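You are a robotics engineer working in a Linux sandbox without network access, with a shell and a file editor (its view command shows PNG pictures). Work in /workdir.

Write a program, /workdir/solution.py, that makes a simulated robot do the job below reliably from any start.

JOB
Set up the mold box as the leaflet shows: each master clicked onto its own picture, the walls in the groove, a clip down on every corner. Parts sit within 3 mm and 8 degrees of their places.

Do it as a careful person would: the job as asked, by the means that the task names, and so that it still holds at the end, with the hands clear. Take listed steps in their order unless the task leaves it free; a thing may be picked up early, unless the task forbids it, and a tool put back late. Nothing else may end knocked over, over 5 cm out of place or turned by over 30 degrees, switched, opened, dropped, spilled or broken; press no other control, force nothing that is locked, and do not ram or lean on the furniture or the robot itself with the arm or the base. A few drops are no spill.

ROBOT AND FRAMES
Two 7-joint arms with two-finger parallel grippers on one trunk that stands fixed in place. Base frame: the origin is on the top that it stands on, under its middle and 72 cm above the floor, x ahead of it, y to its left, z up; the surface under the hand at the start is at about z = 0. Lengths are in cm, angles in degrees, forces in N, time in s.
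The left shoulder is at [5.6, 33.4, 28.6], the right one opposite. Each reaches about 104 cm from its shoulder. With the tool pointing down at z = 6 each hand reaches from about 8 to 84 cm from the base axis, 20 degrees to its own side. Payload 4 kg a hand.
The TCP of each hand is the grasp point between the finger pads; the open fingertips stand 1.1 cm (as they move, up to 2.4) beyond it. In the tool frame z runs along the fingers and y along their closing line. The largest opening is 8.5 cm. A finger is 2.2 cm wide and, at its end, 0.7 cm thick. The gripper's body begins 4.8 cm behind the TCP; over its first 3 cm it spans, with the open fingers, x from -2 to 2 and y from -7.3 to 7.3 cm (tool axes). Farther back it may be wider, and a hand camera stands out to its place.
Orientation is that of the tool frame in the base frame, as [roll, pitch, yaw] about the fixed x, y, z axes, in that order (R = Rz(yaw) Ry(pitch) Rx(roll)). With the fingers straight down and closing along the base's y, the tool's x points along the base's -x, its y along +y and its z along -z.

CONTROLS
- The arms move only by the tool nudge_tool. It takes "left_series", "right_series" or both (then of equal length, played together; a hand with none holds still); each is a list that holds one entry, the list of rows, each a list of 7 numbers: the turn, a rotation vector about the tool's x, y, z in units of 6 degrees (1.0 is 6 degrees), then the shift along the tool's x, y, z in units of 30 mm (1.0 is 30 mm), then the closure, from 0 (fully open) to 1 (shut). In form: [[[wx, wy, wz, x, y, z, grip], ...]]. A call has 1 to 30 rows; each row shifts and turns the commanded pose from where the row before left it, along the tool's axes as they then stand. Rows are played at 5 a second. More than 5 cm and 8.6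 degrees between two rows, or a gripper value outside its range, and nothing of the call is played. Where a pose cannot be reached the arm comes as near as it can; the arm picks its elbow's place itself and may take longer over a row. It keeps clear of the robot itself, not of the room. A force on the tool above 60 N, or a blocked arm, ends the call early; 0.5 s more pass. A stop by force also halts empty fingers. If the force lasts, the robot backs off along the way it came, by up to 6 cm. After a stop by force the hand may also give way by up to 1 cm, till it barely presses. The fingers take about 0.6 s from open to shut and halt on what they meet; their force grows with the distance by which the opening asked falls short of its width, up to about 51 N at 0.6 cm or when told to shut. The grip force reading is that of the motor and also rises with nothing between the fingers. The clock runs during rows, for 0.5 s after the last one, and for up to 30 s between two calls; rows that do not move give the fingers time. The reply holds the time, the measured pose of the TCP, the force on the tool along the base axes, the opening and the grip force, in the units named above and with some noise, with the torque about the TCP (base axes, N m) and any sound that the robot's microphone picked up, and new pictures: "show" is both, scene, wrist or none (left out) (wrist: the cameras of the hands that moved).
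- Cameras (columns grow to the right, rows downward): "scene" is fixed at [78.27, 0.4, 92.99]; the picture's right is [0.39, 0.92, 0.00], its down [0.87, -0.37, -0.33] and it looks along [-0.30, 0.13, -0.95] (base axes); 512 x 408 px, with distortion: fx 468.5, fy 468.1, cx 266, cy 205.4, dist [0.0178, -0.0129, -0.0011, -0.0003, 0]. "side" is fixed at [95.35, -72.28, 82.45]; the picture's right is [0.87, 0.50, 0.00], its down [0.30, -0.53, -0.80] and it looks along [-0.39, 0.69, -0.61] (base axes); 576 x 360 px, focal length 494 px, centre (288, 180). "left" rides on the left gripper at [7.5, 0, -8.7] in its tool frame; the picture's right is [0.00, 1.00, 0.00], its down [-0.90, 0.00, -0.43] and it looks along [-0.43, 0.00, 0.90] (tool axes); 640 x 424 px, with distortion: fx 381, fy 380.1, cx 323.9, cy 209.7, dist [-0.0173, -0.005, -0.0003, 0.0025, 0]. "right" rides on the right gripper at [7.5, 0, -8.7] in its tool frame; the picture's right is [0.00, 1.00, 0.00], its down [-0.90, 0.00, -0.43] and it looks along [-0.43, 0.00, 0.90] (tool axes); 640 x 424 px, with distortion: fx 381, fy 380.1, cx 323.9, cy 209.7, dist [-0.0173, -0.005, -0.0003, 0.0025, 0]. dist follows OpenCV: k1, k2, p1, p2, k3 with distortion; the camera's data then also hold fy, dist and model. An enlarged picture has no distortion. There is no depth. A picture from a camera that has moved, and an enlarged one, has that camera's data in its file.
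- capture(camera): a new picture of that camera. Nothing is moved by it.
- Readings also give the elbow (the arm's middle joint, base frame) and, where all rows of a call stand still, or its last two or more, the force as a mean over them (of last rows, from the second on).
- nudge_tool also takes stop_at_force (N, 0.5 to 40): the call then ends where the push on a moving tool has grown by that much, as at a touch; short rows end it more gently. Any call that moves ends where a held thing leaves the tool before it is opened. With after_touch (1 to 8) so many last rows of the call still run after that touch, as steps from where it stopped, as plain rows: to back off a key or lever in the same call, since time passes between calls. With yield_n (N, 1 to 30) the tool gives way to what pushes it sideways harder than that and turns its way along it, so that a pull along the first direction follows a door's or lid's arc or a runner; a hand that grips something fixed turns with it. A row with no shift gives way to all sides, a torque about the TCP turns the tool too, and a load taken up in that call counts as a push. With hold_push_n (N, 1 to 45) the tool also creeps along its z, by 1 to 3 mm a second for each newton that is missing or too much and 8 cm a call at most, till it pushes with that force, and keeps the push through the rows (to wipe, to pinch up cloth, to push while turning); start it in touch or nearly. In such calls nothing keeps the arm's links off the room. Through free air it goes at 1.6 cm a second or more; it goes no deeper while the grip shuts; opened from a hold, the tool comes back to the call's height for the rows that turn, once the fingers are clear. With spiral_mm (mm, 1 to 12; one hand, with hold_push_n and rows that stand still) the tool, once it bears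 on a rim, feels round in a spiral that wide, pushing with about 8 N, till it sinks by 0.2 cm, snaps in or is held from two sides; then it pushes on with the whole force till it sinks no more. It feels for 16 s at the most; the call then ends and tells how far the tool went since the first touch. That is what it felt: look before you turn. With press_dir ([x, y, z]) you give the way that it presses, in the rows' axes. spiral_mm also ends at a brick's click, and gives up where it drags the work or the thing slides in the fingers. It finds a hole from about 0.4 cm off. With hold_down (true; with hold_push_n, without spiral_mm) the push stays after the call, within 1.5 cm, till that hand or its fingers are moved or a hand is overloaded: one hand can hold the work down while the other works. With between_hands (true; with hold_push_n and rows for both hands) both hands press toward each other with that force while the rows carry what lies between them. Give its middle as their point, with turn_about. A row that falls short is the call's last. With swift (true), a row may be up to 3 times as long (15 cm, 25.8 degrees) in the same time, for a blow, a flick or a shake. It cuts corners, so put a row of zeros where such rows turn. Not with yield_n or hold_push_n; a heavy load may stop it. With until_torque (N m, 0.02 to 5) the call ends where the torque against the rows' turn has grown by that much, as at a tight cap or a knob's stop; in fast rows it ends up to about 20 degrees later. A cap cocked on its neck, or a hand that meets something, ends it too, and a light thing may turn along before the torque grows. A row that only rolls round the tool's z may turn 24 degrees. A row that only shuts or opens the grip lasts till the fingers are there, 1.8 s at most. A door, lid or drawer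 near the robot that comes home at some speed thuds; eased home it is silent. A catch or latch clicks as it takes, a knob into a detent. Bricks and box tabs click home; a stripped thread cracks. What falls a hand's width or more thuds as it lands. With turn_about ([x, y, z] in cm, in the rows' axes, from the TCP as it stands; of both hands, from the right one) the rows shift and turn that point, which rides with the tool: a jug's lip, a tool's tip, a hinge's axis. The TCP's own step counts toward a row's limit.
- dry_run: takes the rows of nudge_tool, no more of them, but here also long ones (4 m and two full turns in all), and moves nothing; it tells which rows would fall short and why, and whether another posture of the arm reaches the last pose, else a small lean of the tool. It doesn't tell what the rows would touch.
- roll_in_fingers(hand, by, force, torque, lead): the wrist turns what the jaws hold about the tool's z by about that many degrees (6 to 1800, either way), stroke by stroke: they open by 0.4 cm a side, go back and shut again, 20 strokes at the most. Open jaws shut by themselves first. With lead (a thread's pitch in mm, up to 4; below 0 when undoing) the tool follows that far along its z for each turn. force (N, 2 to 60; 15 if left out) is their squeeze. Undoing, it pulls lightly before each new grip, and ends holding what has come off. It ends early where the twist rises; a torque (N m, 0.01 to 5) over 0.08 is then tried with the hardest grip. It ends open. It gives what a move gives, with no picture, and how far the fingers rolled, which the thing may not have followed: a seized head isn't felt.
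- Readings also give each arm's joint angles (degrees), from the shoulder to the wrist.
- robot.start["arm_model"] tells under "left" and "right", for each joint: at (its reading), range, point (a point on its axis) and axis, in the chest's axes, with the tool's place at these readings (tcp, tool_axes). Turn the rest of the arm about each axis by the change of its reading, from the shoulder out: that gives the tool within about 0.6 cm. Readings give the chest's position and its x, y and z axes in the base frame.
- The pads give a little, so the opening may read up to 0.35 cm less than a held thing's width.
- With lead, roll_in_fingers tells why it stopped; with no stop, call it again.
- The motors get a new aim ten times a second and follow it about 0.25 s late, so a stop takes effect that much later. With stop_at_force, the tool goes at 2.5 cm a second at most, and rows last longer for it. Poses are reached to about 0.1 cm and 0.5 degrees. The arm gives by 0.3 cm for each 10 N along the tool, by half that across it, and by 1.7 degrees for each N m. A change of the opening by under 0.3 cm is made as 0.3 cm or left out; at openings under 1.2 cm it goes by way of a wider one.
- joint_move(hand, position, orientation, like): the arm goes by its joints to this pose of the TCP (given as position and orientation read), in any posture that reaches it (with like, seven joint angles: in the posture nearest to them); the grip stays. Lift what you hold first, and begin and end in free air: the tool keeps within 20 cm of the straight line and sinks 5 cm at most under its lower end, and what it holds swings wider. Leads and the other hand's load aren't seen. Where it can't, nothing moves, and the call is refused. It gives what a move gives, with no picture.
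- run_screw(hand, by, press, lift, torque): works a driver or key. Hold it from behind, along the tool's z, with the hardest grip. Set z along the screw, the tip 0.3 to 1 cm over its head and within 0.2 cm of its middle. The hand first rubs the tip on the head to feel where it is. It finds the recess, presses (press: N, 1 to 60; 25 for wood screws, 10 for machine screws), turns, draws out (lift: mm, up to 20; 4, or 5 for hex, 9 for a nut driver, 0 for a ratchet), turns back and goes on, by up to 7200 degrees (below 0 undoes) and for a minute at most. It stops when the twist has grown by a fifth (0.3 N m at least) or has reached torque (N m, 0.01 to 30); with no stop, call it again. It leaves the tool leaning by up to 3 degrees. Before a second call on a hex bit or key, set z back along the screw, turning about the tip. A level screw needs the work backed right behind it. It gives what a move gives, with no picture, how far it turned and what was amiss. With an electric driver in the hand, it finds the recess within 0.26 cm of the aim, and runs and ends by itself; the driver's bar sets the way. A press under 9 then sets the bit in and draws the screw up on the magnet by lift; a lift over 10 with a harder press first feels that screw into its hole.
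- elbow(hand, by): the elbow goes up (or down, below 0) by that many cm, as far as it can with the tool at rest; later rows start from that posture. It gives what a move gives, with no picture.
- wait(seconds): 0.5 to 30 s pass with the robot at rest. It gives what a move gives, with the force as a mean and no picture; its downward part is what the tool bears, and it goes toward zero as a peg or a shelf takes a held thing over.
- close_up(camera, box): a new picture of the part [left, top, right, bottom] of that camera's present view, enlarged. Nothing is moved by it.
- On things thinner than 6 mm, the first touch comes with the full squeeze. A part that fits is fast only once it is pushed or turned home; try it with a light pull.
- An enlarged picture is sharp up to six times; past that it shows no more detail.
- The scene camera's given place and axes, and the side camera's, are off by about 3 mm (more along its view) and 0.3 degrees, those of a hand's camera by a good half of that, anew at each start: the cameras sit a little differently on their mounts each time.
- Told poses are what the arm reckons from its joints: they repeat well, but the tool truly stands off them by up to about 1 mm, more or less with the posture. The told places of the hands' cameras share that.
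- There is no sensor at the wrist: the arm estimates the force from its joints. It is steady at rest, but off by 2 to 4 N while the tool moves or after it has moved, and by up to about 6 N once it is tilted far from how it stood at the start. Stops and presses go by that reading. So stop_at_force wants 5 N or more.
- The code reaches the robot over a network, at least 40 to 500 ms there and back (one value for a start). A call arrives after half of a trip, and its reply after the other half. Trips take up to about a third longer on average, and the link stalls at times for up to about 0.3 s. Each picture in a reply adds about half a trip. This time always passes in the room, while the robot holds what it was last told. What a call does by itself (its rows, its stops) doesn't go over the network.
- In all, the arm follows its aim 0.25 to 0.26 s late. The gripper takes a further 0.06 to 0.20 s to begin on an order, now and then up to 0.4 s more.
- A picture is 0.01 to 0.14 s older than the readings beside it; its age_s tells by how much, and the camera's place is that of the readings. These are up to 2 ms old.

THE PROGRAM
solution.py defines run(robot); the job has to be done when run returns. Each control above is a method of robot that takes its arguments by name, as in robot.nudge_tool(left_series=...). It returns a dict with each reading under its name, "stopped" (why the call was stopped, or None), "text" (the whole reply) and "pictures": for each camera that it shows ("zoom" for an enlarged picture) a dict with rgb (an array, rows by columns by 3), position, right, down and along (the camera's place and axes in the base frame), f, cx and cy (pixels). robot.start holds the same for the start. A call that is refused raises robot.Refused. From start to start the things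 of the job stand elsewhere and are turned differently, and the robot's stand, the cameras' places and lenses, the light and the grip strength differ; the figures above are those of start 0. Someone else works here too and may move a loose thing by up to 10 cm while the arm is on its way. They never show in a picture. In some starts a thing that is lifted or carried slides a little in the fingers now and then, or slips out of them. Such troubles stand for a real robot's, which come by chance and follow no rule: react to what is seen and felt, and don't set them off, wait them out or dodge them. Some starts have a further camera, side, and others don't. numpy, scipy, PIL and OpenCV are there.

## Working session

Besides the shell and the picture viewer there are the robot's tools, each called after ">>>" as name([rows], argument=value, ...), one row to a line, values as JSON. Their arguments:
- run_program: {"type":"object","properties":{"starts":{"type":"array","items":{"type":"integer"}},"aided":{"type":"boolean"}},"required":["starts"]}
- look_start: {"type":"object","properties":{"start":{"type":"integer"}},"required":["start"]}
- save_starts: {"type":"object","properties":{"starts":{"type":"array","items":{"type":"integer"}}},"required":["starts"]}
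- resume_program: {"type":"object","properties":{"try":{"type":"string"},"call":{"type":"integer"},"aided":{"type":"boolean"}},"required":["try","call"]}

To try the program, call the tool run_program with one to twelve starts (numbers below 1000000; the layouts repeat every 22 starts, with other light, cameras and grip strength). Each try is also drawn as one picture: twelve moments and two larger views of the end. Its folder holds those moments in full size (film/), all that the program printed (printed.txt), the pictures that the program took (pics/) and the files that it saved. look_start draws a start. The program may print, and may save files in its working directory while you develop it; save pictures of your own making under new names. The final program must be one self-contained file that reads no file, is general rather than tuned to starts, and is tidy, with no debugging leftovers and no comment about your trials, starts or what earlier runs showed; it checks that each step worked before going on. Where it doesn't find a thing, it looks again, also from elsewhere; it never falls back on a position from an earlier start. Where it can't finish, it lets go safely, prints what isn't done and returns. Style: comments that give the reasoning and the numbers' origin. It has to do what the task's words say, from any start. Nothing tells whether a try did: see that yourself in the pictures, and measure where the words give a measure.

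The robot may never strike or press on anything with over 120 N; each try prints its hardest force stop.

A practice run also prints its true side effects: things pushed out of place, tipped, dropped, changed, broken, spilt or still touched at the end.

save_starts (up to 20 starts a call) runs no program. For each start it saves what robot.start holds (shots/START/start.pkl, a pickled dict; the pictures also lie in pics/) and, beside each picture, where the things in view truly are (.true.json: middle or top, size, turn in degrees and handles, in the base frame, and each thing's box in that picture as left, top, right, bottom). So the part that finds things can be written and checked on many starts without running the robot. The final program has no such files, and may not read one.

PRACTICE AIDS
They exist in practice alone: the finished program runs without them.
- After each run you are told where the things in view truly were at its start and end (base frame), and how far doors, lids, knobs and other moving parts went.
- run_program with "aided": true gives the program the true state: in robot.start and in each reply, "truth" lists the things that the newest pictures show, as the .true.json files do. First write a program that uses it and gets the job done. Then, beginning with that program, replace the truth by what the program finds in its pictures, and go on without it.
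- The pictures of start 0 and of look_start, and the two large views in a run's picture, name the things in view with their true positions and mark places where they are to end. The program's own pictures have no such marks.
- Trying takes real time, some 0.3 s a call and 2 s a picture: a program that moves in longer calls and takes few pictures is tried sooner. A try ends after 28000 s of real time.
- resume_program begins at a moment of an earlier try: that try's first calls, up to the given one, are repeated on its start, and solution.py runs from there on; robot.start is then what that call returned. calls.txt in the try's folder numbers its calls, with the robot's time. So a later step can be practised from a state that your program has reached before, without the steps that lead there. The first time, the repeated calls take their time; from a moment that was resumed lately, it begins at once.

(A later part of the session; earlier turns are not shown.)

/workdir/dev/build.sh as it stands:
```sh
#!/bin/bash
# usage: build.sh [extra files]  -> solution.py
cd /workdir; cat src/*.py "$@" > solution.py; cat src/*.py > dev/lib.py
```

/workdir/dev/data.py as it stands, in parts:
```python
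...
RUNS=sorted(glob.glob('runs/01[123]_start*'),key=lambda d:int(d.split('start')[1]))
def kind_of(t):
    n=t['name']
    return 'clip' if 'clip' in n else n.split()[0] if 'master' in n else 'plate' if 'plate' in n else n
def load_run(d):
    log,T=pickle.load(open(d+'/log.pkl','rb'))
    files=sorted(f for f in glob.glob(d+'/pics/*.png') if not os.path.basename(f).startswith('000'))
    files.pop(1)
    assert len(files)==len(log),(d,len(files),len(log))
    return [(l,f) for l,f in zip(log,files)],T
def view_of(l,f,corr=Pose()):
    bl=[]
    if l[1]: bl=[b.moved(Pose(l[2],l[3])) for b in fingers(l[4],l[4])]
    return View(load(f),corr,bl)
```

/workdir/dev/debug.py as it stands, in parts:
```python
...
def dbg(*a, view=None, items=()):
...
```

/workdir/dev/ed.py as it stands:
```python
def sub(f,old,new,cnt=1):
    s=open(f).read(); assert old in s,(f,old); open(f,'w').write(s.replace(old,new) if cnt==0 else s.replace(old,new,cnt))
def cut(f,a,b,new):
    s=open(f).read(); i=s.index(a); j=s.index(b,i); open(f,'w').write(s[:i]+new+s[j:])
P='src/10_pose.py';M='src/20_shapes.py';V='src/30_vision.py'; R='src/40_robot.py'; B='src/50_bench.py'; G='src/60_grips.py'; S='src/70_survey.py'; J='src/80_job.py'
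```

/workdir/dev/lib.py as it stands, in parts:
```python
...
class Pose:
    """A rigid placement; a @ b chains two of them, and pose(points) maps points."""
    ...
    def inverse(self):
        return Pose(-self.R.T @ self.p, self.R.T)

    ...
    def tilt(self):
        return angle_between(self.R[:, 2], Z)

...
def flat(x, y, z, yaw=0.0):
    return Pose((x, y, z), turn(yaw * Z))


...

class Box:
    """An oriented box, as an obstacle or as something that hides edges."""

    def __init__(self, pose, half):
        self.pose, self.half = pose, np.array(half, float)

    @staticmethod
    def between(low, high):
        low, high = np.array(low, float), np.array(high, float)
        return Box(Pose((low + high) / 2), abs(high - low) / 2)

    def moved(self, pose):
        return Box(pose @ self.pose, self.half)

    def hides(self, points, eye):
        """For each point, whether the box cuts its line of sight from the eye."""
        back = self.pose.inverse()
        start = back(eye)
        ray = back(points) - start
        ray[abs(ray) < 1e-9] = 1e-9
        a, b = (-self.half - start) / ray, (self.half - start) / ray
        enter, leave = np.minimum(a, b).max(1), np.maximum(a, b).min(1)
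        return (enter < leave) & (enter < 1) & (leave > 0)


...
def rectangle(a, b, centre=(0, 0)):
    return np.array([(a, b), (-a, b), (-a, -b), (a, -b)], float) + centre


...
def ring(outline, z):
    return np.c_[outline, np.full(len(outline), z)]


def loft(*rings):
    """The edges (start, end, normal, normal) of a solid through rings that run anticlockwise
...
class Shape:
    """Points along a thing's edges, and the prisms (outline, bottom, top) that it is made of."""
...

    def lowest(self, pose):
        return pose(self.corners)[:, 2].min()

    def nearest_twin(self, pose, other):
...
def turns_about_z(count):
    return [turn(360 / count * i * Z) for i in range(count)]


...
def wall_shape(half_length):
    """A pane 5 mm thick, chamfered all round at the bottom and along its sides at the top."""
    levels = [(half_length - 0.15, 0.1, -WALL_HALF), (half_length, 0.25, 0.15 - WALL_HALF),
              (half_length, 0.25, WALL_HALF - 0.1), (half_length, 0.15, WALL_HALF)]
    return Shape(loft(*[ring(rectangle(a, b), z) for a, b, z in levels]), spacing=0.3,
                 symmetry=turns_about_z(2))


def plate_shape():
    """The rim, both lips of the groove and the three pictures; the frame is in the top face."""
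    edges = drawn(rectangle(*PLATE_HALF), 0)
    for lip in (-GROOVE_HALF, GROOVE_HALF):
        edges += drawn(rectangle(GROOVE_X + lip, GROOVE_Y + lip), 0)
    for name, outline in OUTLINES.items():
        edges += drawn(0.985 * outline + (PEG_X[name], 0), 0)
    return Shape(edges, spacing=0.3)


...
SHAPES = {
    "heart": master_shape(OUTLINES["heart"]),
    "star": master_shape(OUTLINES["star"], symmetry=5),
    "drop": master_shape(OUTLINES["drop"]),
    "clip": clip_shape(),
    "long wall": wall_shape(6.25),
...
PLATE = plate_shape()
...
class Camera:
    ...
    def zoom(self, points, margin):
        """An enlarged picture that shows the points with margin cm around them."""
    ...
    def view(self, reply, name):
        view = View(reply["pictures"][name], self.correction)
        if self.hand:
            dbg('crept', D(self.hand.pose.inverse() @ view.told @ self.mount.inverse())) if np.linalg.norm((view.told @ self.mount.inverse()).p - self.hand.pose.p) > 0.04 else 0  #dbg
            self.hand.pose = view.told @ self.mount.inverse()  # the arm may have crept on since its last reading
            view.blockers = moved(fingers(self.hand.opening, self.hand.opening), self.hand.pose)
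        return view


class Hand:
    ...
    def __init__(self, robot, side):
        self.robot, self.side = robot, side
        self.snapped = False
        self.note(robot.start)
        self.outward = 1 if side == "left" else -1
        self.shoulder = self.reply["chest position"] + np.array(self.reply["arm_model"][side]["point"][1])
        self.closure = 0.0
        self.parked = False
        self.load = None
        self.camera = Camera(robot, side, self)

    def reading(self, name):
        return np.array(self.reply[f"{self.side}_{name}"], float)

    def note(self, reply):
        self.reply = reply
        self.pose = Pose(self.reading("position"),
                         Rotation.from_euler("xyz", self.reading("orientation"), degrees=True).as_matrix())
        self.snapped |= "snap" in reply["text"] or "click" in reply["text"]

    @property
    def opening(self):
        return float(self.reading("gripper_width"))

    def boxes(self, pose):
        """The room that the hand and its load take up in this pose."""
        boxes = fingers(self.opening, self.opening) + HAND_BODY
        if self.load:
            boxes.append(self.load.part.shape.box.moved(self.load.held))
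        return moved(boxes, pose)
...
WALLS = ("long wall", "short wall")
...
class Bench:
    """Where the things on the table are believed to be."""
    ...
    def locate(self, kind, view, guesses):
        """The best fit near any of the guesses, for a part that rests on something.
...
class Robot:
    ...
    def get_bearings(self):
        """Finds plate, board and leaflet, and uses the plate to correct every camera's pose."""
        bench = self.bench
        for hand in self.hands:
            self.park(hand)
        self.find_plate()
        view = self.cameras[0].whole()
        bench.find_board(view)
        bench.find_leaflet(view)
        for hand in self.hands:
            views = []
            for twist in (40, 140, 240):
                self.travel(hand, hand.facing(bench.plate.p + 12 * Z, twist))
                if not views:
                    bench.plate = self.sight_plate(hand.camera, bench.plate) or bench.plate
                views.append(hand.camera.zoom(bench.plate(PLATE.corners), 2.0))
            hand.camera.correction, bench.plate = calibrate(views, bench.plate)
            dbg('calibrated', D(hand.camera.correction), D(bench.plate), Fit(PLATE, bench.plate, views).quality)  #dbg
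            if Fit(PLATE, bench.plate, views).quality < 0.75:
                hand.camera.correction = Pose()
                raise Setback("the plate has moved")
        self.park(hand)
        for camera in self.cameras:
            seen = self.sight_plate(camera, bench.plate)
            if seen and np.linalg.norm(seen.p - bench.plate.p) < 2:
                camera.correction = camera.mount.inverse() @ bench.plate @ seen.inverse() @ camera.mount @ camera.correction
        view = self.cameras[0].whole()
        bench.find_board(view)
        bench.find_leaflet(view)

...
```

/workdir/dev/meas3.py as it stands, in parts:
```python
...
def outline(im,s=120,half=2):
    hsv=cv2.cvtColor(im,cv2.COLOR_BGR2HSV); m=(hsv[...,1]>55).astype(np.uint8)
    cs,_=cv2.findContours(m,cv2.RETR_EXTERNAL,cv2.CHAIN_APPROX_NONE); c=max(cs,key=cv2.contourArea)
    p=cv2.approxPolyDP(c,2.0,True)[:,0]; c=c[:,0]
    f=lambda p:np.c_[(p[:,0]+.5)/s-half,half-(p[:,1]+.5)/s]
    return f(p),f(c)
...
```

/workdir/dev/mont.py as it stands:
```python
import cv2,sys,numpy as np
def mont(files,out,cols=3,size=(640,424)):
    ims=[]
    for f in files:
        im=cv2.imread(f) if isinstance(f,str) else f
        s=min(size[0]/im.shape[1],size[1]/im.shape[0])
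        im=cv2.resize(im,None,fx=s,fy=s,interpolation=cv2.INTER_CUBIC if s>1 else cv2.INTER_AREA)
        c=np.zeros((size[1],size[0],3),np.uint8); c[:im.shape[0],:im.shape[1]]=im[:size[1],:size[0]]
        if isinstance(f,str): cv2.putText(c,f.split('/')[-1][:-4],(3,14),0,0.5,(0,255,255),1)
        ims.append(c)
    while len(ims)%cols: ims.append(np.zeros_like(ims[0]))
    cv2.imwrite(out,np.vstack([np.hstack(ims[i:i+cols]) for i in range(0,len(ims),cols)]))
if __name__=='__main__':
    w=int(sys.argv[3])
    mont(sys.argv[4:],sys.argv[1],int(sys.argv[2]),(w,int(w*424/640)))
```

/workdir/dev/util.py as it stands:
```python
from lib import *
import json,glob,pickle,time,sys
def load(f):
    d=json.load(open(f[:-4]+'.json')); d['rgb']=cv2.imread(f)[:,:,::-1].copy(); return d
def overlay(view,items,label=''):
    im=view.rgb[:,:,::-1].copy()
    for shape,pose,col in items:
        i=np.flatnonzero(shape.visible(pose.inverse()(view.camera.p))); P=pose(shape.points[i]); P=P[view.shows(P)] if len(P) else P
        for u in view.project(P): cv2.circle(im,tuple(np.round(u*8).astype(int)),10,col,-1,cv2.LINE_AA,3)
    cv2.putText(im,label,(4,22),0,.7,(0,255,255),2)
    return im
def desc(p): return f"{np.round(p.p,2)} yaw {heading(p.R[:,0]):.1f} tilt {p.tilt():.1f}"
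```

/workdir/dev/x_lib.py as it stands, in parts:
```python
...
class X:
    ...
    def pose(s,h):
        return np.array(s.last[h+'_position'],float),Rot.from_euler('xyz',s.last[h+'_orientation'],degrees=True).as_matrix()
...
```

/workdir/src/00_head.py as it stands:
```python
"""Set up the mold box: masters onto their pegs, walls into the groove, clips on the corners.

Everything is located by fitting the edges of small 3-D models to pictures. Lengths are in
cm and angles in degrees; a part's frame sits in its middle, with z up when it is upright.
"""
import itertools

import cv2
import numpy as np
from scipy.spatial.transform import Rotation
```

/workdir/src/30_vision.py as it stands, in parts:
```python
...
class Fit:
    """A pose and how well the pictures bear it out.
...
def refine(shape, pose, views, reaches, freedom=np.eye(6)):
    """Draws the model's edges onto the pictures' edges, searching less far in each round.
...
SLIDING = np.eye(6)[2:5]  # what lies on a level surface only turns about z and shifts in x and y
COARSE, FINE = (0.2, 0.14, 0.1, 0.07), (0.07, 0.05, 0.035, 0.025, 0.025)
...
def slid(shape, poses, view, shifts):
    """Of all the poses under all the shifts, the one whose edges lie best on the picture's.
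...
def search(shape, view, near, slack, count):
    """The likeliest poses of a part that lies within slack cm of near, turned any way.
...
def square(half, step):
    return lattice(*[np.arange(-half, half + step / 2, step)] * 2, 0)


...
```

View /workdir/view/a.png

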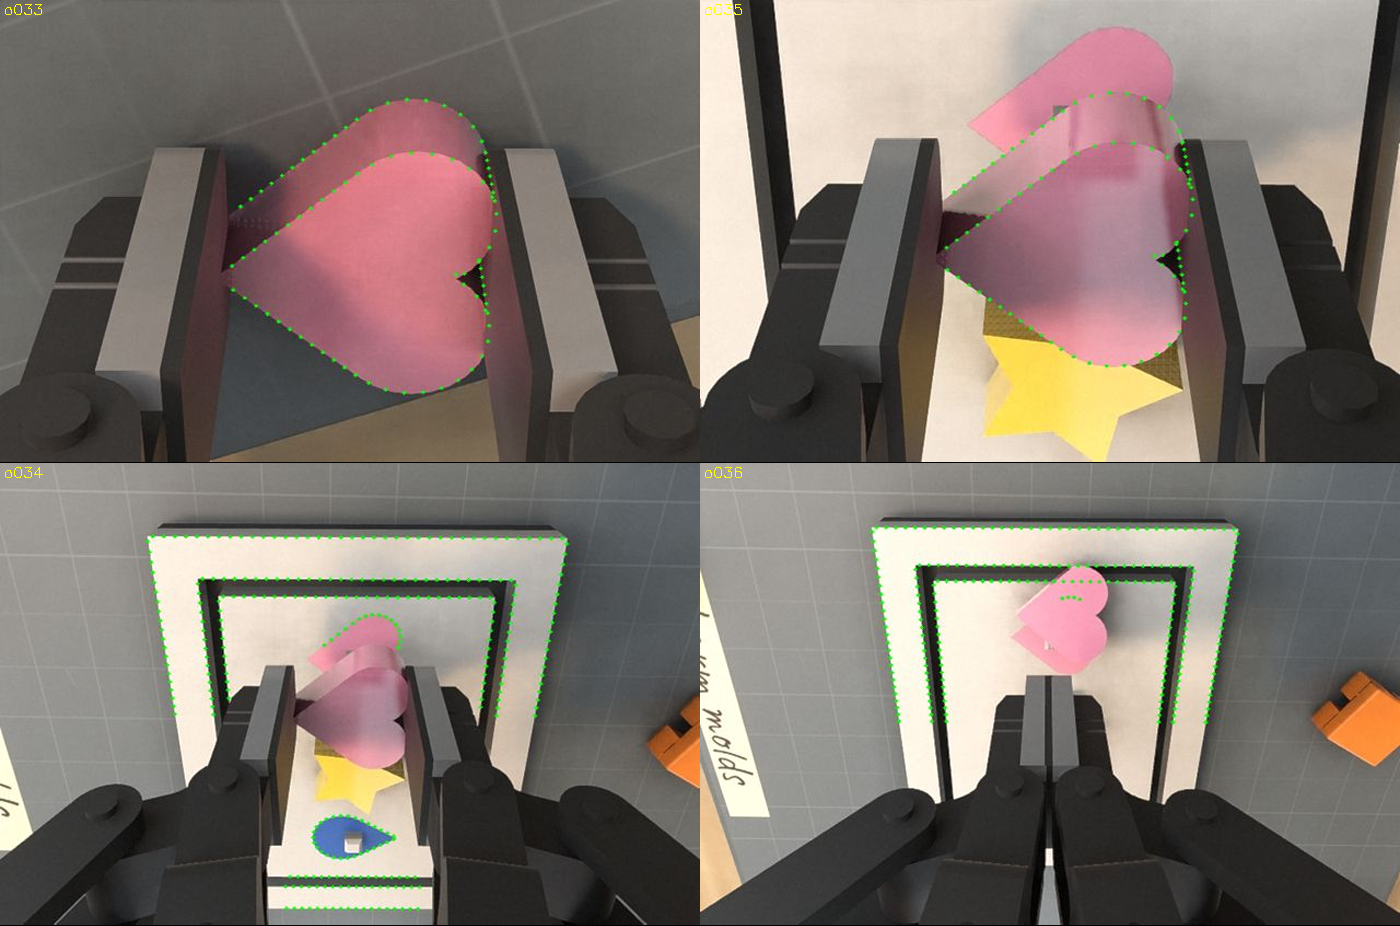

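```bash
cd /workdir && sed -n 118,146p runs/016_start8/calls.txt | cut -c1-250; sed -n 313,336p runs/016_start3/log.txt | cut -c1-220;  sed -n 363,411p runs/016_start3/log.txt | cut -c1-220; dev/m 3 560 016_start3:164,165,166,167,168,169
```

```text
118 259.6 s close_up
119 261.0 s nudge_tool
120 262.4 s nudge_tool
121 263.9 s nudge_tool
122 265.3 s nudge_tool
123 266.6 s nudge_tool
124 267.9 s nudge_tool
125 269.3 s nudge_tool
126 270.6 s nudge_tool
127 272.5 s nudge_tool
128 273.9 s nudge_tool
129 275.6 s nudge_tool
130 277.4 s nudge_tool
131 279.1 s nudge_tool
132 280.4 s nudge_tool
133 282.3 s nudge_tool
134 283.6 s nudge_tool
135 285.0 s nudge_tool
136 286.4 s nudge_tool
137 287.8 s nudge_tool
138 289.1 s nudge_tool
139 290.4 s nudge_tool
140 291.7 s nudge_tool
141 293.1 s nudge_tool
142 294.4 s nudge_tool
143 297.1 s nudge_tool
144 297.4 s close_up
145 301.9 s nudge_tool
146 302.2 s dry_run
#589 862s plan clip left 0.14 grip <0.00 0.00 2.30|127.3 127.3 0.0> 2.6 twists 230 127 
#592 867s crept <0.21 -0.01 -0.01|0.2 -0.0 -0.0> 
#592 867s sight left clip ((0.86), <34.74 4.49 1.80|-0.0 0.0 -86.8>, <-0.08 0.17 0.00|-0.0 0.0 -0.9>) TRUE [34.7, 4.4, 1.8] y94.0 t0 [o152]
#594 869s crept <0.20 -0.03 0.04|0.2 -0.0 -0.0> 
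#594 869s near 0.85 <34.82 4.48 1.93|-0.0 0.0 -86.3> <0.02 0.08 0.13|-0.0 -0.0 0.4> [o153]
#603 882s gripped 2.6 2.6 38.6 [ 0.6  1.3 -0.6] 
#604 882s crept <0.21 0.01 0.04|0.1 0.0 -0.1> 
#604 882s held 0.48 <-0.04 0.10 -0.00|-0.0 0.0 0.6> [o154]
#607 888s crept <0.11 -0.08 -0.00|0.0 -0.1 -0.0> 
#607 888s plate left [(0.94)] 47 <-0.09 0.01 0.00|0.0 0.0 -0.2> [o155]
#608 888s load0 0.57 <0.03 -0.03 0.00|-0.0 -0.0 0.7> 
#608 888s load 0.88 <-0.59 0.02 0.38|0.3 1.1 0.8> 2.6 TRUE [44.4, 5.6, 9.1] y1.0 t0 <44.56 5.85 8.79|0.5 -1.5 -179.7> [o156]
#614 898s lowered clip 0.3 [0.4 1.8 0.6] <0.02 -0.03 -0.00|-0.0 -0.0 0.0>  
#620 907s touch [ 0.08  0.02 -0.15] [ 1.7  0.3 -0.8] 
#621 909s press [-0.09  0.09 -0.66] [ 1.4  0.  -0.5] False 
#622 910s press [-0.14  0.08 -0.72] [ 1.4 -0.6  6.2] False 
#623 911s press [-0.13  0.08 -0.74] [ 1.4 -0.3 12.9] False 
#624 912s press [-0.14  0.08 -0.75] [ 1.   0.2 21.2] False 
#625 914s press [-0.15  0.1  -0.76] [ 0.9  0.8 30.1] False 
#626 915s press [-0.18  0.1  -0.77] [ 1.5  0.5 36.8] False 
#627 916s press [-0.2   0.14 -0.81] [ 0.7  0.2 45.8] False 
#628 918s press [-0.3   0.13 -0.8 ] [ 1.   0.7 51.5] False 
#630 921s crept <0.10 -0.08 0.00|0.1 -0.1 0.0> 
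#630 921s plate left [(0.95)] 43 <-0.01 -0.01 0.00|0.0 0.0 0.1> [o157]
#672 981s plan clip right 0.76 grip <0.00 0.00 2.30|0.0 180.0 0.0> 2.6 twists 181 208 
#675 986s crept <-0.23 -0.04 -0.04|0.2 -0.0 0.0> 
#675 986s sight right clip ((0.88), <64.33 -3.20 1.80|-0.0 0.0 -153.3>, <-0.02 0.05 -0.00|-0.0 -0.0 -0.1>) TRUE [64.5, -3.2, 1.8] y-63.0 t0 [o164]
#677 988s crept <-0.21 -0.03 -0.01|0.1 -0.0 0.0> 
#677 988s near 0.84 <64.36 -3.21 1.86|-0.0 0.0 -153.3> <-0.03 0.02 0.06|-0.0 0.0 -0.0> [o165]
#681 994s gripped 2.6 2.6 38.6 [-1.8 -0.4  0.8] 
#682 994s crept <-0.23 -0.05 -0.04|0.2 -0.0 0.1> 
#682 994s held 0.51 <0.03 -0.04 -0.00|-0.0 0.0 -0.8> [o166]
#685 998s crept <-0.23 -0.01 0.01|0.2 -0.1 -0.0> 
#685 998s plate right [(0.98)] 47 <-0.01 -0.01 0.00|0.0 0.0 -0.1> [o167]
#686 998s load0 0.52 <0.01 0.00 0.00|-0.0 -0.0 -0.8> 
#686 998s load 0.89 <0.21 0.03 0.15|-0.5 2.2 -1.1> 2.6 TRUE [53.1, -6.4, 9.1] y-88.0 t0 <53.01 -6.42 9.06|3.1 -0.7 -177.4> [o168]
#695 1013s lowered clip 0.26 [-2.4  0.7 -0.2] <0.03 0.02 -0.00|0.0 -0.0 0.2>  
#701 1022s touch [ 0.08 -0.   -0.03] [-2.2 -0.7  4.5] 
#702 1023s press [ 0.07 -0.02 -0.04] [-0.8  0.9 10.2] False 
#703 1025s press [ 0.08 -0.02 -0.06] [-2.1  0.7 18.3] False 
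#704 1026s press [ 0.09 -0.03 -0.08] [-2.8  0.2 26.4] False 
#705 1027s press [ 0.08 -0.03 -0.08] [-1.3 -0.3 32.2] False 
#706 1029s press [ 0.08 -0.05 -0.11] [-1.5  0.7 39.9] False 
#707 1030s press [ 0.07 -0.06 -0.11] [-1.5  0.2 46.2] False 
#708 1031s press [ 0.08 -0.06 -0.12] [-3.5 -0.7 53.2] False 
#710 1034s crept <-0.22 0.01 -0.01|0.1 -0.1 0.0> 
#710 1034s plate right [(0.97)] 44 <-0.00 0.01 0.00|0.0 0.0 0.0> [o169]
#710 1034s SEATED clip TRUE [53.3, -6.5, 6.2] y-89.0 t0 
#712 1039s plan clip left 0.59 grip <0.00 0.00 2.30|0.0 180.0 0.0> 2.6 twists 184 123 
#715 1046s crept <0.19 -0.05 -0.02|0.2 -0.0 -0.0> 
#715 1046s sight left clip ((0.9), <66.75 21.88 0.80|-0.0 -0.0 172.9>, <-0.26 0.01 -0.00|0.0 0.0 -0.2>) TRUE [66.7, 21.9, 0.8] y173.0 t0 [o170]
#717 1048s crept <0.19 -0.03 -0.01|0.2 -0.0 -0.0> 
#717 1048s near 0.83 <66.70 21.88 0.70|-0.0 -0.0 172.5> <0.05 0.00 -0.10|0.0 -0.0 -0.4> [o171]
#723 1057s gripped 2.6 2.6 38.6 [ 0.7  0.6 -0.7] 
#724 1057s crept <0.16 -0.05 -0.01|0.1 -0.1 -0.0> 
#724 1057s held 0.89 <0.15 -0.01 -0.00|-0.0 0.0 -0.2> [o172]
#727 1063s crept <0.10 -0.08 -0.00|0.0 -0.0 -0.0> 
#727 1063s plate left [(0.84), (0.84)] 52 <0.02 -0.18 0.00|0.0 0.0 -0.6> [o173]
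#728 1063s load0 0.82 <0.00 -0.00 0.00|0.0 -0.0 -0.0> 
#728 1063s load 0.82 <0.00 -0.00 0.00|0.0 0.0 -0.0> 2.6 TRUE [52.9, 5.4, 9.2] y93.0 t1 <53.01 5.38 9.14|-0.1 -0.5 91.9> [o174]
#737 1076s lowered clip 0.29 [0.9 0.1 0.6] <0.04 -0.03 0.00|0.2 -0.2 0.1>  
#743 1086s touch [-0.01 -0.07 -0.15] [1.3 0.9 0.2] 
#744 1087s press [-0.   -0.08 -0.18] [1.6 0.9 7.4] False 
#745 1088s press [ 0.01 -0.07 -0.19] [ 1.4  1.1 13.4] False 
#746 1090s press [ 0.01 -0.06 -0.21] [ 1.1  1.  20.4] False 
#747 1091s press [-0.   -0.05 -0.19] [ 1.5  0.9 26.5] False 
#748 1092s press [-0.01 -0.03 -0.2 ] [ 1.9  0.9 34. ] False 
#749 1093s press [-0.   -0.02 -0.21] [ 2.1  1.  39.7] False 
#750 1095s press [ 0.05 -0.01 -0.23] [ 2.3  1.1 47.2] False 
#751 1096s press [ 0.07 -0.02 -0.27] [ 2.3  1.3 51.3] False 
#753 1099s crept <0.12 -0.09 -0.01|0.0 -0.1 0.0> 
#753 1099s plate left [(0.97)] 36 <0.04 0.01 0.00|0.0 0.0 0.0> [o175]
#753 1099s SEATED clip TRUE [53.0, 5.4, 6.2] y91.0 t0 
```

View /workdir/view/a.png

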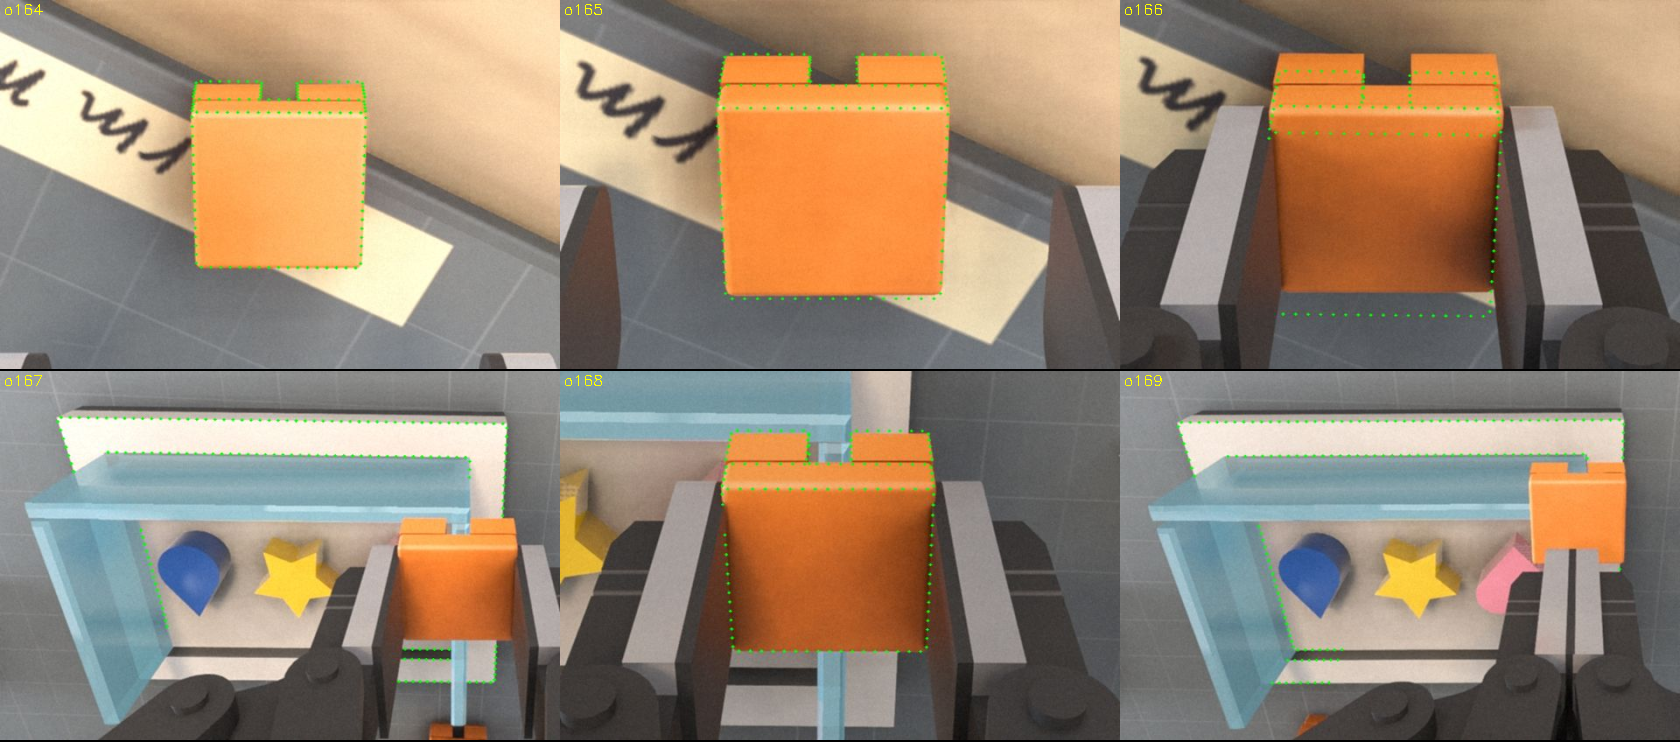

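```bash
cd /workdir && cp -r src /tmp/src_c3 && cat > /tmp/e.py <<'EOF'
from ed import *
# 1. keep the offset between readings and the camera's pose
cut(R,"            dbg('crept'","            view.blockers","            self.hand.correct(view.told @ self.mount.inverse())\n")
sub(R,"""        self.snapped = False
        self.note(robot.start)""","""        self.snapped = False
        self.error = Pose()
        self.note(robot.start)""")
cut(R,"        self.pose = Pose(self.reading(\"position\"),","        self.snapped |=",
"""        self.reckoned = Pose(self.reading("position"),
                             Rotation.from_euler("xyz", self.reading("orientation"), degrees=True).as_matrix())
        self.pose = Pose(self.reckoned.p + self.error.p, self.error.R @ self.reckoned.R)
""")
sub(R,"""    @property
    def opening(self):""","""    def correct(self, pose):
        \"\"\"The readings and the camera's told pose differ by about 1 mm, with the posture. Things
        are measured by the camera, so the readings that follow are shifted to agree with it.\"\"\"
        self.error = Pose(pose.p - self.reckoned.p, pose.R @ self.reckoned.R.T)
        self.pose = pose

    @property
    def opening(self):""")
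sub(P,"""class Box:""","""def mean_pose(poses):
    return Pose(np.mean([pose.p for pose in poses], 0), Rotation.from_matrix([pose.R for pose in poses]).mean().as_matrix())


class Box:""")
sub(S,"""            views = []
            for twist in (40, 140, 240):""","""            views, mounts = [], []
            for twist in (40, 150, 260):""")
sub(S,"""                views.append(hand.camera.zoom(bench.plate(PLATE.corners), 2.0))
""","""                views.append(hand.camera.zoom(bench.plate(PLATE.corners), 2.0))
                mounts.append(hand.reckoned.inverse() @ views[-1].told)
            hand.camera.mount = mean_pose(mounts)
""")
# 2. walls: silhouette only
cut(M,"    return Shape(loft(*[ring(rectangle(a, b), z) for a, b, z in levels])","\n\n\ndef plate_shape",
"""    shape = Shape(loft(*[ring(rectangle(a, b), z) for a, b, z in levels]), spacing=0.3, symmetry=turns_about_z(2))
    shape.curved[:] = True  # being translucent, it shows only its silhouette reliably
    return shape""")
EOF
PYTHONPATH=dev python /tmp/e.py && dev/build.sh dev/debug.py && cat dev/data.py dev/t4.py | head -80; ls runs/016_start8/pics | head; cat runs/016_start8/pics/$(ls runs/016_start8/pics | grep json | sed -n 60p) | head -50
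```

```text
from util import *
import os
RUNS=sorted(glob.glob('runs/01[123]_start*'),key=lambda d:int(d.split('start')[1]))
def kind_of(t):
    n=t['name']
    return 'clip' if 'clip' in n else n.split()[0] if 'master' in n else 'plate' if 'plate' in n else n
def load_run(d):
    log,T=pickle.load(open(d+'/log.pkl','rb'))
    files=sorted(f for f in glob.glob(d+'/pics/*.png') if not os.path.basename(f).startswith('000'))
    files.pop(1)
    assert len(files)==len(log),(d,len(files),len(log))
    return [(l,f) for l,f in zip(log,files)],T
def view_of(l,f,corr=Pose()):
    bl=[]
    if l[1]: bl=[b.moved(Pose(l[2],l[3])) for b in fingers(l[4],l[4])]
    return View(load(f),corr,bl)
from data import *
from mont import mont
src=open('dev/t3.py').read(); exec(src[src.index('LEAN='):src.index('ims=[]')])
def bench_of(d):
    L,T=load_run(d); v=view_of(*L[0]); c=d+'/bench.pkl'
    if not os.path.exists(c):
        p=find_plate(v); z=[view_of(l,f) for l,f in L if l[0][0]=='scene' and kind_of(l[0][1])=='plate'][0]
        p=max([Fit(PLATE,refine(PLATE,p@flat(0,0,0,a),[z],(.6,.4,.3)+COARSE+FINE,SLIDING),[z]) for a in(0,180)],key=lambda f:f.merit).pose
        tp=[t for t in T if 'plate' in t['name']][0]; fix=flat(*tp['centre'][:2],2.4,tp['yaw'])@p.inverse()
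        corr=v.told.inverse()@fix@v.told; p=fix@p; v=view_of(*L[0],corr)
        b=find_board(v,p); pickle.dump([(x.p,x.R) for x in (corr,p,b,find_leaflet(v,b))],open(c,'wb'))
    B=Bench(); corr,B.plate,B.board,B.leaflet=[Pose(*x) for x in pickle.load(open(c,'rb'))]
    return B,corr,L,T
if __name__=='__main__':
  ims=[]
  for d in RUNS:
    B,corr,L,T=bench_of(d); v=view_of(*L[0],corr); t0=time.time()
    S=B.spots(v); out=[]
    pegs=B.plate([(x,0,0) for x in PEG_X.values()])
    S=[s for s in S if s[1]==WALLS or B.ground(s[0][None])[0]<2]
    for t in T:
        k=kind_of(t)
        if k in KIT:
            c=[(np.linalg.norm(s[0][:2]-t['centre'][:2]),i) for i,s in enumerate(S) if k in s[1]]; e,i=min(c); out.append(f'{k[:2]}{i}:{e:.1f}')
    print(d[-2:],len(S),sum(s[1]==WALLS for s in S),' '.join(out),f'{time.time()-t0:.1f}',np.round((B.plate.inverse()@B.board).p[:2],2))
    im,sal,teal=B.dbg
    ims.append(np.vstack([np.clip(im,0,255)[:,:,::-1].transpose(1,0,2),np.dstack([teal*200,np.clip(sal*4,0,255),np.clip(sal*4,0,255)]).transpose(1,0,2)]).astype(np.uint8))
  mont(ims[:],'view/a.png',8,(250,310))
000_left.json
000_left.png
000_right.json
000_right.png
000_scene.json
000_scene.png
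000_side.json
000_side.png
004_scene.json
004_scene.png
{"position": [69.54, -6.36, 95.35], "right": [0.4015, 0.9159, 0.0], "down": [0.8938, -0.3918, -0.2183], "along": [-0.1999, 0.0876, -0.9759], "f": 1899.1, "cx": 293.5, "cy": 224.1, "age_s": 0.019}
```

```bash
cd /workdir && cat dev/t8.py; cat > dev/t9.py <<'EOF'
from data import *
from mont import mont
import collections
def bench_of(d):
    L,T=load_run(d); B=Bench(); corr,B.plate,B.board,B.leaflet=[Pose(*x) for x in pickle.load(open(d+'/bench.pkl','rb'))]
    return B,corr,L,T
res=collections.defaultdict(list); ims=[]
for d in RUNS:
    B,corr,L,T=bench_of(d)
    for l,f in L:
        if not isinstance(l[0],tuple) or not isinstance(l[0][1],dict): continue
        cam,t=l[0][0],l[0][1]; k=kind_of(t)
        if 'wall' not in k: continue
        v=view_of(l,f,corr if cam=='scene' else Pose())
        g=flat(*t['centre'][:2],3.4,t['yaw'])
        if cam=='scene':
            fits=[(kk,B.locate(kk,v,search(SHAPES[kk],v,g.p+(.5,.5,0),4,8))) for kk in WALLS]
            fits=[(kk,x) for kk,x in fits if x]
            kk,fit=max(fits,key=lambda p:p[1].merit)
        else:
            kk=k; fit=B.locate(k,v,[slid(SHAPES[k],[g],v,square(.8,.05))])
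        e=g.inverse()(fit.pose.p)
        res[cam,k].append((kk==k,fit.quality,*e,fit.pose.tilt()))
        if kk!=k or abs(e).max()>.45: print(d,cam,k,kk,round(fit.quality,2),np.round(e,2),round(fit.pose.tilt()))
for k,r in res.items():
    r=np.array(r); print(k,len(r),'ok',r[:,0].mean(),'q',np.round(np.percentile(r[:,1],[0,10,50]),2),'sd',np.round(r[:,2:5].std(0),2))
EOF
time PYTHONPATH=dev:$PYTHONPATH python dev/t9.py
```

```text
from t4 import *
rng=np.random.default_rng(0)
sel=RUNS[int(sys.argv[1])::2]
ims=[]
for d in sel:
    B,corr,L,T=bench_of(d); out=[]; t0=time.time()
    for l,f in L:
        if l[0][0]!='scene' or kind_of(l[0][1]) not in KIT: continue
        t=l[0][1]; k=kind_of(t); v=view_of(l,f,corr); wall=k in WALLS
        near=v.on_level(v.project(np.array(t['centre'])),3.4 if wall else 2.0)+np.append(rng.uniform(-1,1,2)*(1.5 if wall else .6),0)
        fits={n:B.locate(SHAPES[n],[v],search(SHAPES[n],v,near,3 if wall else 1.2,6)) for n in (WALLS if wall else SMALL_PARTS)}
        r=sorted([(f.merit,n) for n,f in fits.items() if f],reverse=True)
        if not r: out.append(f'{k[:2]}:NONE'); continue
        b=fits[r[0][1]]; e=np.linalg.norm(b.pose.p-t['centre']); dt=abs(b.pose.tilt()-t['tilt'])
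        bad=r[0][1]!=k or e>.5 or dt>12
        out.append(f"{k[:2]}{b.quality:.2f}/{fits[r[1][1]].quality if len(r)>1 else 0:.2f}"+(f'[BAD {r[0][1]} e{e:.1f} t{b.pose.tilt():.0f}/{t["tilt"]}]' if bad else ''))
        if bad: ims.append(overlay(v,[(SHAPES[r[0][1]],b.pose,(0,255,0))],d[-2:]))
    print(d[-2:],' '.join(out),f'{time.time()-t0:.0f}s',flush=True)
mont(ims,f'view/{"ab"[int(sys.argv[1])]}.png',6,(300,260))
runs/011_start40 scene long wall long wall 0.73 [-0.05 -0.1   0.66] 26
runs/011_start40 scene long wall long wall 0.79 [-0.13 -0.18  0.59] 145
runs/011_start40 scene short wall short wall 0.8 [-0.49  0.37  1.18] 47
runs/011_start40 scene short wall short wall 0.84 [-0.42  0.49  1.26] 127
runs/011_start41 scene short wall short wall 0.75 [-0.63  0.56  1.68] 62
runs/012_start42 scene long wall long wall 0.86 [-0.49 -0.01  0.  ] 0
runs/012_start42 look short wall short wall 0.88 [0.03 0.09 1.2 ] 21
runs/012_start43 scene short wall short wall 0.78 [-0.14 -0.09  1.89] 42Traceback (most recent call last):
  File "/workdir/dev/t9.py", line 22, in <module>
    e=g.inverse()(fit.pose.p)
                  ^^^^^^^^
AttributeError: 'NoneType' object has no attribute 'pose'

real	0m37.710s
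user	0m28.470s
sys	0m9.228s
```

```bash
cd /workdir && cat > /tmp/e.py <<'EOF'
from ed import *
cut(M,"    shape = Shape(loft(*[ring(rectangle(a, b), z) for a, b, z in levels])","\n\n\ndef plate_shape",
"""    return Shape(loft(*[ring(rectangle(a, b), z) for a, b, z in levels]), spacing=0.3, symmetry=turns_about_z(2))""")
sub(M,"""    def lowest(self, pose):
        return pose(self.corners)[:, 2].min()
""","""    def silhouette(self):
        \"\"\"The same thing without the edges inside its outline.\"\"\"
        shape = copy.copy(self)
        shape.curved = np.ones_like(self.curved)
        return shape
""")
sub('src/00_head.py',"import itertools","import copy\nimport itertools")
EOF
grep -n "lowest" src/*.py; PYTHONPATH=dev python /tmp/e.py && dev/build.sh dev/debug.py && cat > dev/t9.py <<'EOF'
from data import *
from mont import mont
import collections
def bench_of(d):
    L,T=load_run(d); B=Bench(); corr,B.plate,B.board,B.leaflet=[Pose(*x) for x in pickle.load(open(d+'/bench.pkl','rb'))]
    return B,corr,L,T
res=collections.defaultdict(list); ims=[]
for d in RUNS:
    B,corr,L,T=bench_of(d)
    for l,f in L:
        if not isinstance(l[0],tuple) or not isinstance(l[0][1],dict): continue
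        cam,t=l[0][0],l[0][1]; k=kind_of(t)
        if 'wall' not in k: continue
        v=view_of(l,f,corr if cam=='scene' else Pose())
        g=flat(*t['centre'][:2],3.4,t['yaw'])
        if cam=='scene':
            fits=[(kk,B.locate(kk,v,search(SHAPES[kk],v,g.p+(.5,.5,0),4,8))) for kk in WALLS]
            fits=[(kk,x) for kk,x in fits if x]
            kk,fit=max(fits,key=lambda p:p[1].merit)
        else:
            kk=k; fit=B.locate(k,v,[slid(SHAPES[k],[g],v,square(.8,.05))])
            if not fit: print(d,cam,k,'none'); continue
        e=g.inverse()(fit.pose.p)
        S=SHAPES[k].silhouette(); p2=refine(S,slid(S,[fit.pose],v,square(.5,.04)),[v],COARSE[2:]+FINE,SLIDING); e2=g.inverse()(p2.p)
        res[cam,k].append((kk==k,fit.quality,*e,fit.pose.tilt(),*e2,Fit(S,p2,[v]).quality))
        if kk!=k or abs(e).max()>.45: print(d,cam,k,kk,round(fit.quality,2),np.round(e,2),round(fit.pose.tilt()))
        if cam!='scene' and len(ims)<12: ims.append(overlay(v,[(S,p2,(0,255,0))],d[-2:]))
for k,r in res.items():
    r=np.array(r); print(k,len(r),'ok',r[:,0].mean(),'q',np.round(np.percentile(r[:,1],[0,10,50]),2),'sd',np.round(r[:,2:5].std(0),2),'sil',np.round(r[:,6:9].std(0),2),np.round(np.percentile(r[:,9],[0,10,50]),2))
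mont(ims,'view/a.png',4,(450,330))
EOF
time PYTHONPATH=dev:$PYTHONPATH python dev/t9.py
```

```text
src/20_shapes.py:109:    def lowest(self, pose):
runs/012_start43 scene long wall long wall 0.68 [ 0.65 -0.32  0.73] 148
runs/012_start46 scene short wall long wall 0.66 [-2.22 -0.02  2.76] 30
runs/012_start47 look long wall long wall 0.43 [-0.14 -0.52  0.  ] 0
runs/012_start48 scene short wall short wall 0.65 [-0.76  0.11  1.95] 46
runs/012_start51 look long wall long wall 0.45 [0.02 0.46 0.  ] 0
runs/013_start52 scene long wall short wall 0.58 [ 0.85 -0.09  1.99] 49
runs/013_start52 scene short wall short wall 0.75 [0.64 0.4  1.52] 29
runs/013_start54 scene long wall long wall 0.57 [-0.21 -0.55  3.42] 137
runs/013_start55 scene short wall short wall 0.44 [-0.22  0.22  1.71] 43
runs/013_start57 scene long wall short wall 0.52 [-1.32 -0.    0.  ] 0
runs/013_start59 scene long wall long wall 0.69 [-0.54 -0.36  2.58] 28
('scene', 'long wall') 46 ok 0.9565217391304348 q [0.52 0.67 0.75] sd [0.27 0.1  0.68] sil [0.25 0.18 0.68] [0.55 0.65 0.79]
('scene', 'short wall') 46 ok 0.9782608695652174 q [0.44 0.61 0.72] sd [0.35 0.1  0.58] sil [0.31 0.13 0.58] [0.41 0.64 0.71]
('look', 'short wall') 46 ok 1.0 q [0.51 0.56 0.62] sd [0.13 0.15 0.  ] sil [0.16 0.15 0.  ] [0.7  0.74 0.86]
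('look', 'long wall') 46 ok 1.0 q [0.43 0.53 0.61] sd [0.17 0.14 0.  ] sil [0.15 0.1  0.  ] [0.6  0.65 0.74]
real	7m36.515s
user	5m17.860s
sys	2m17.075s
```

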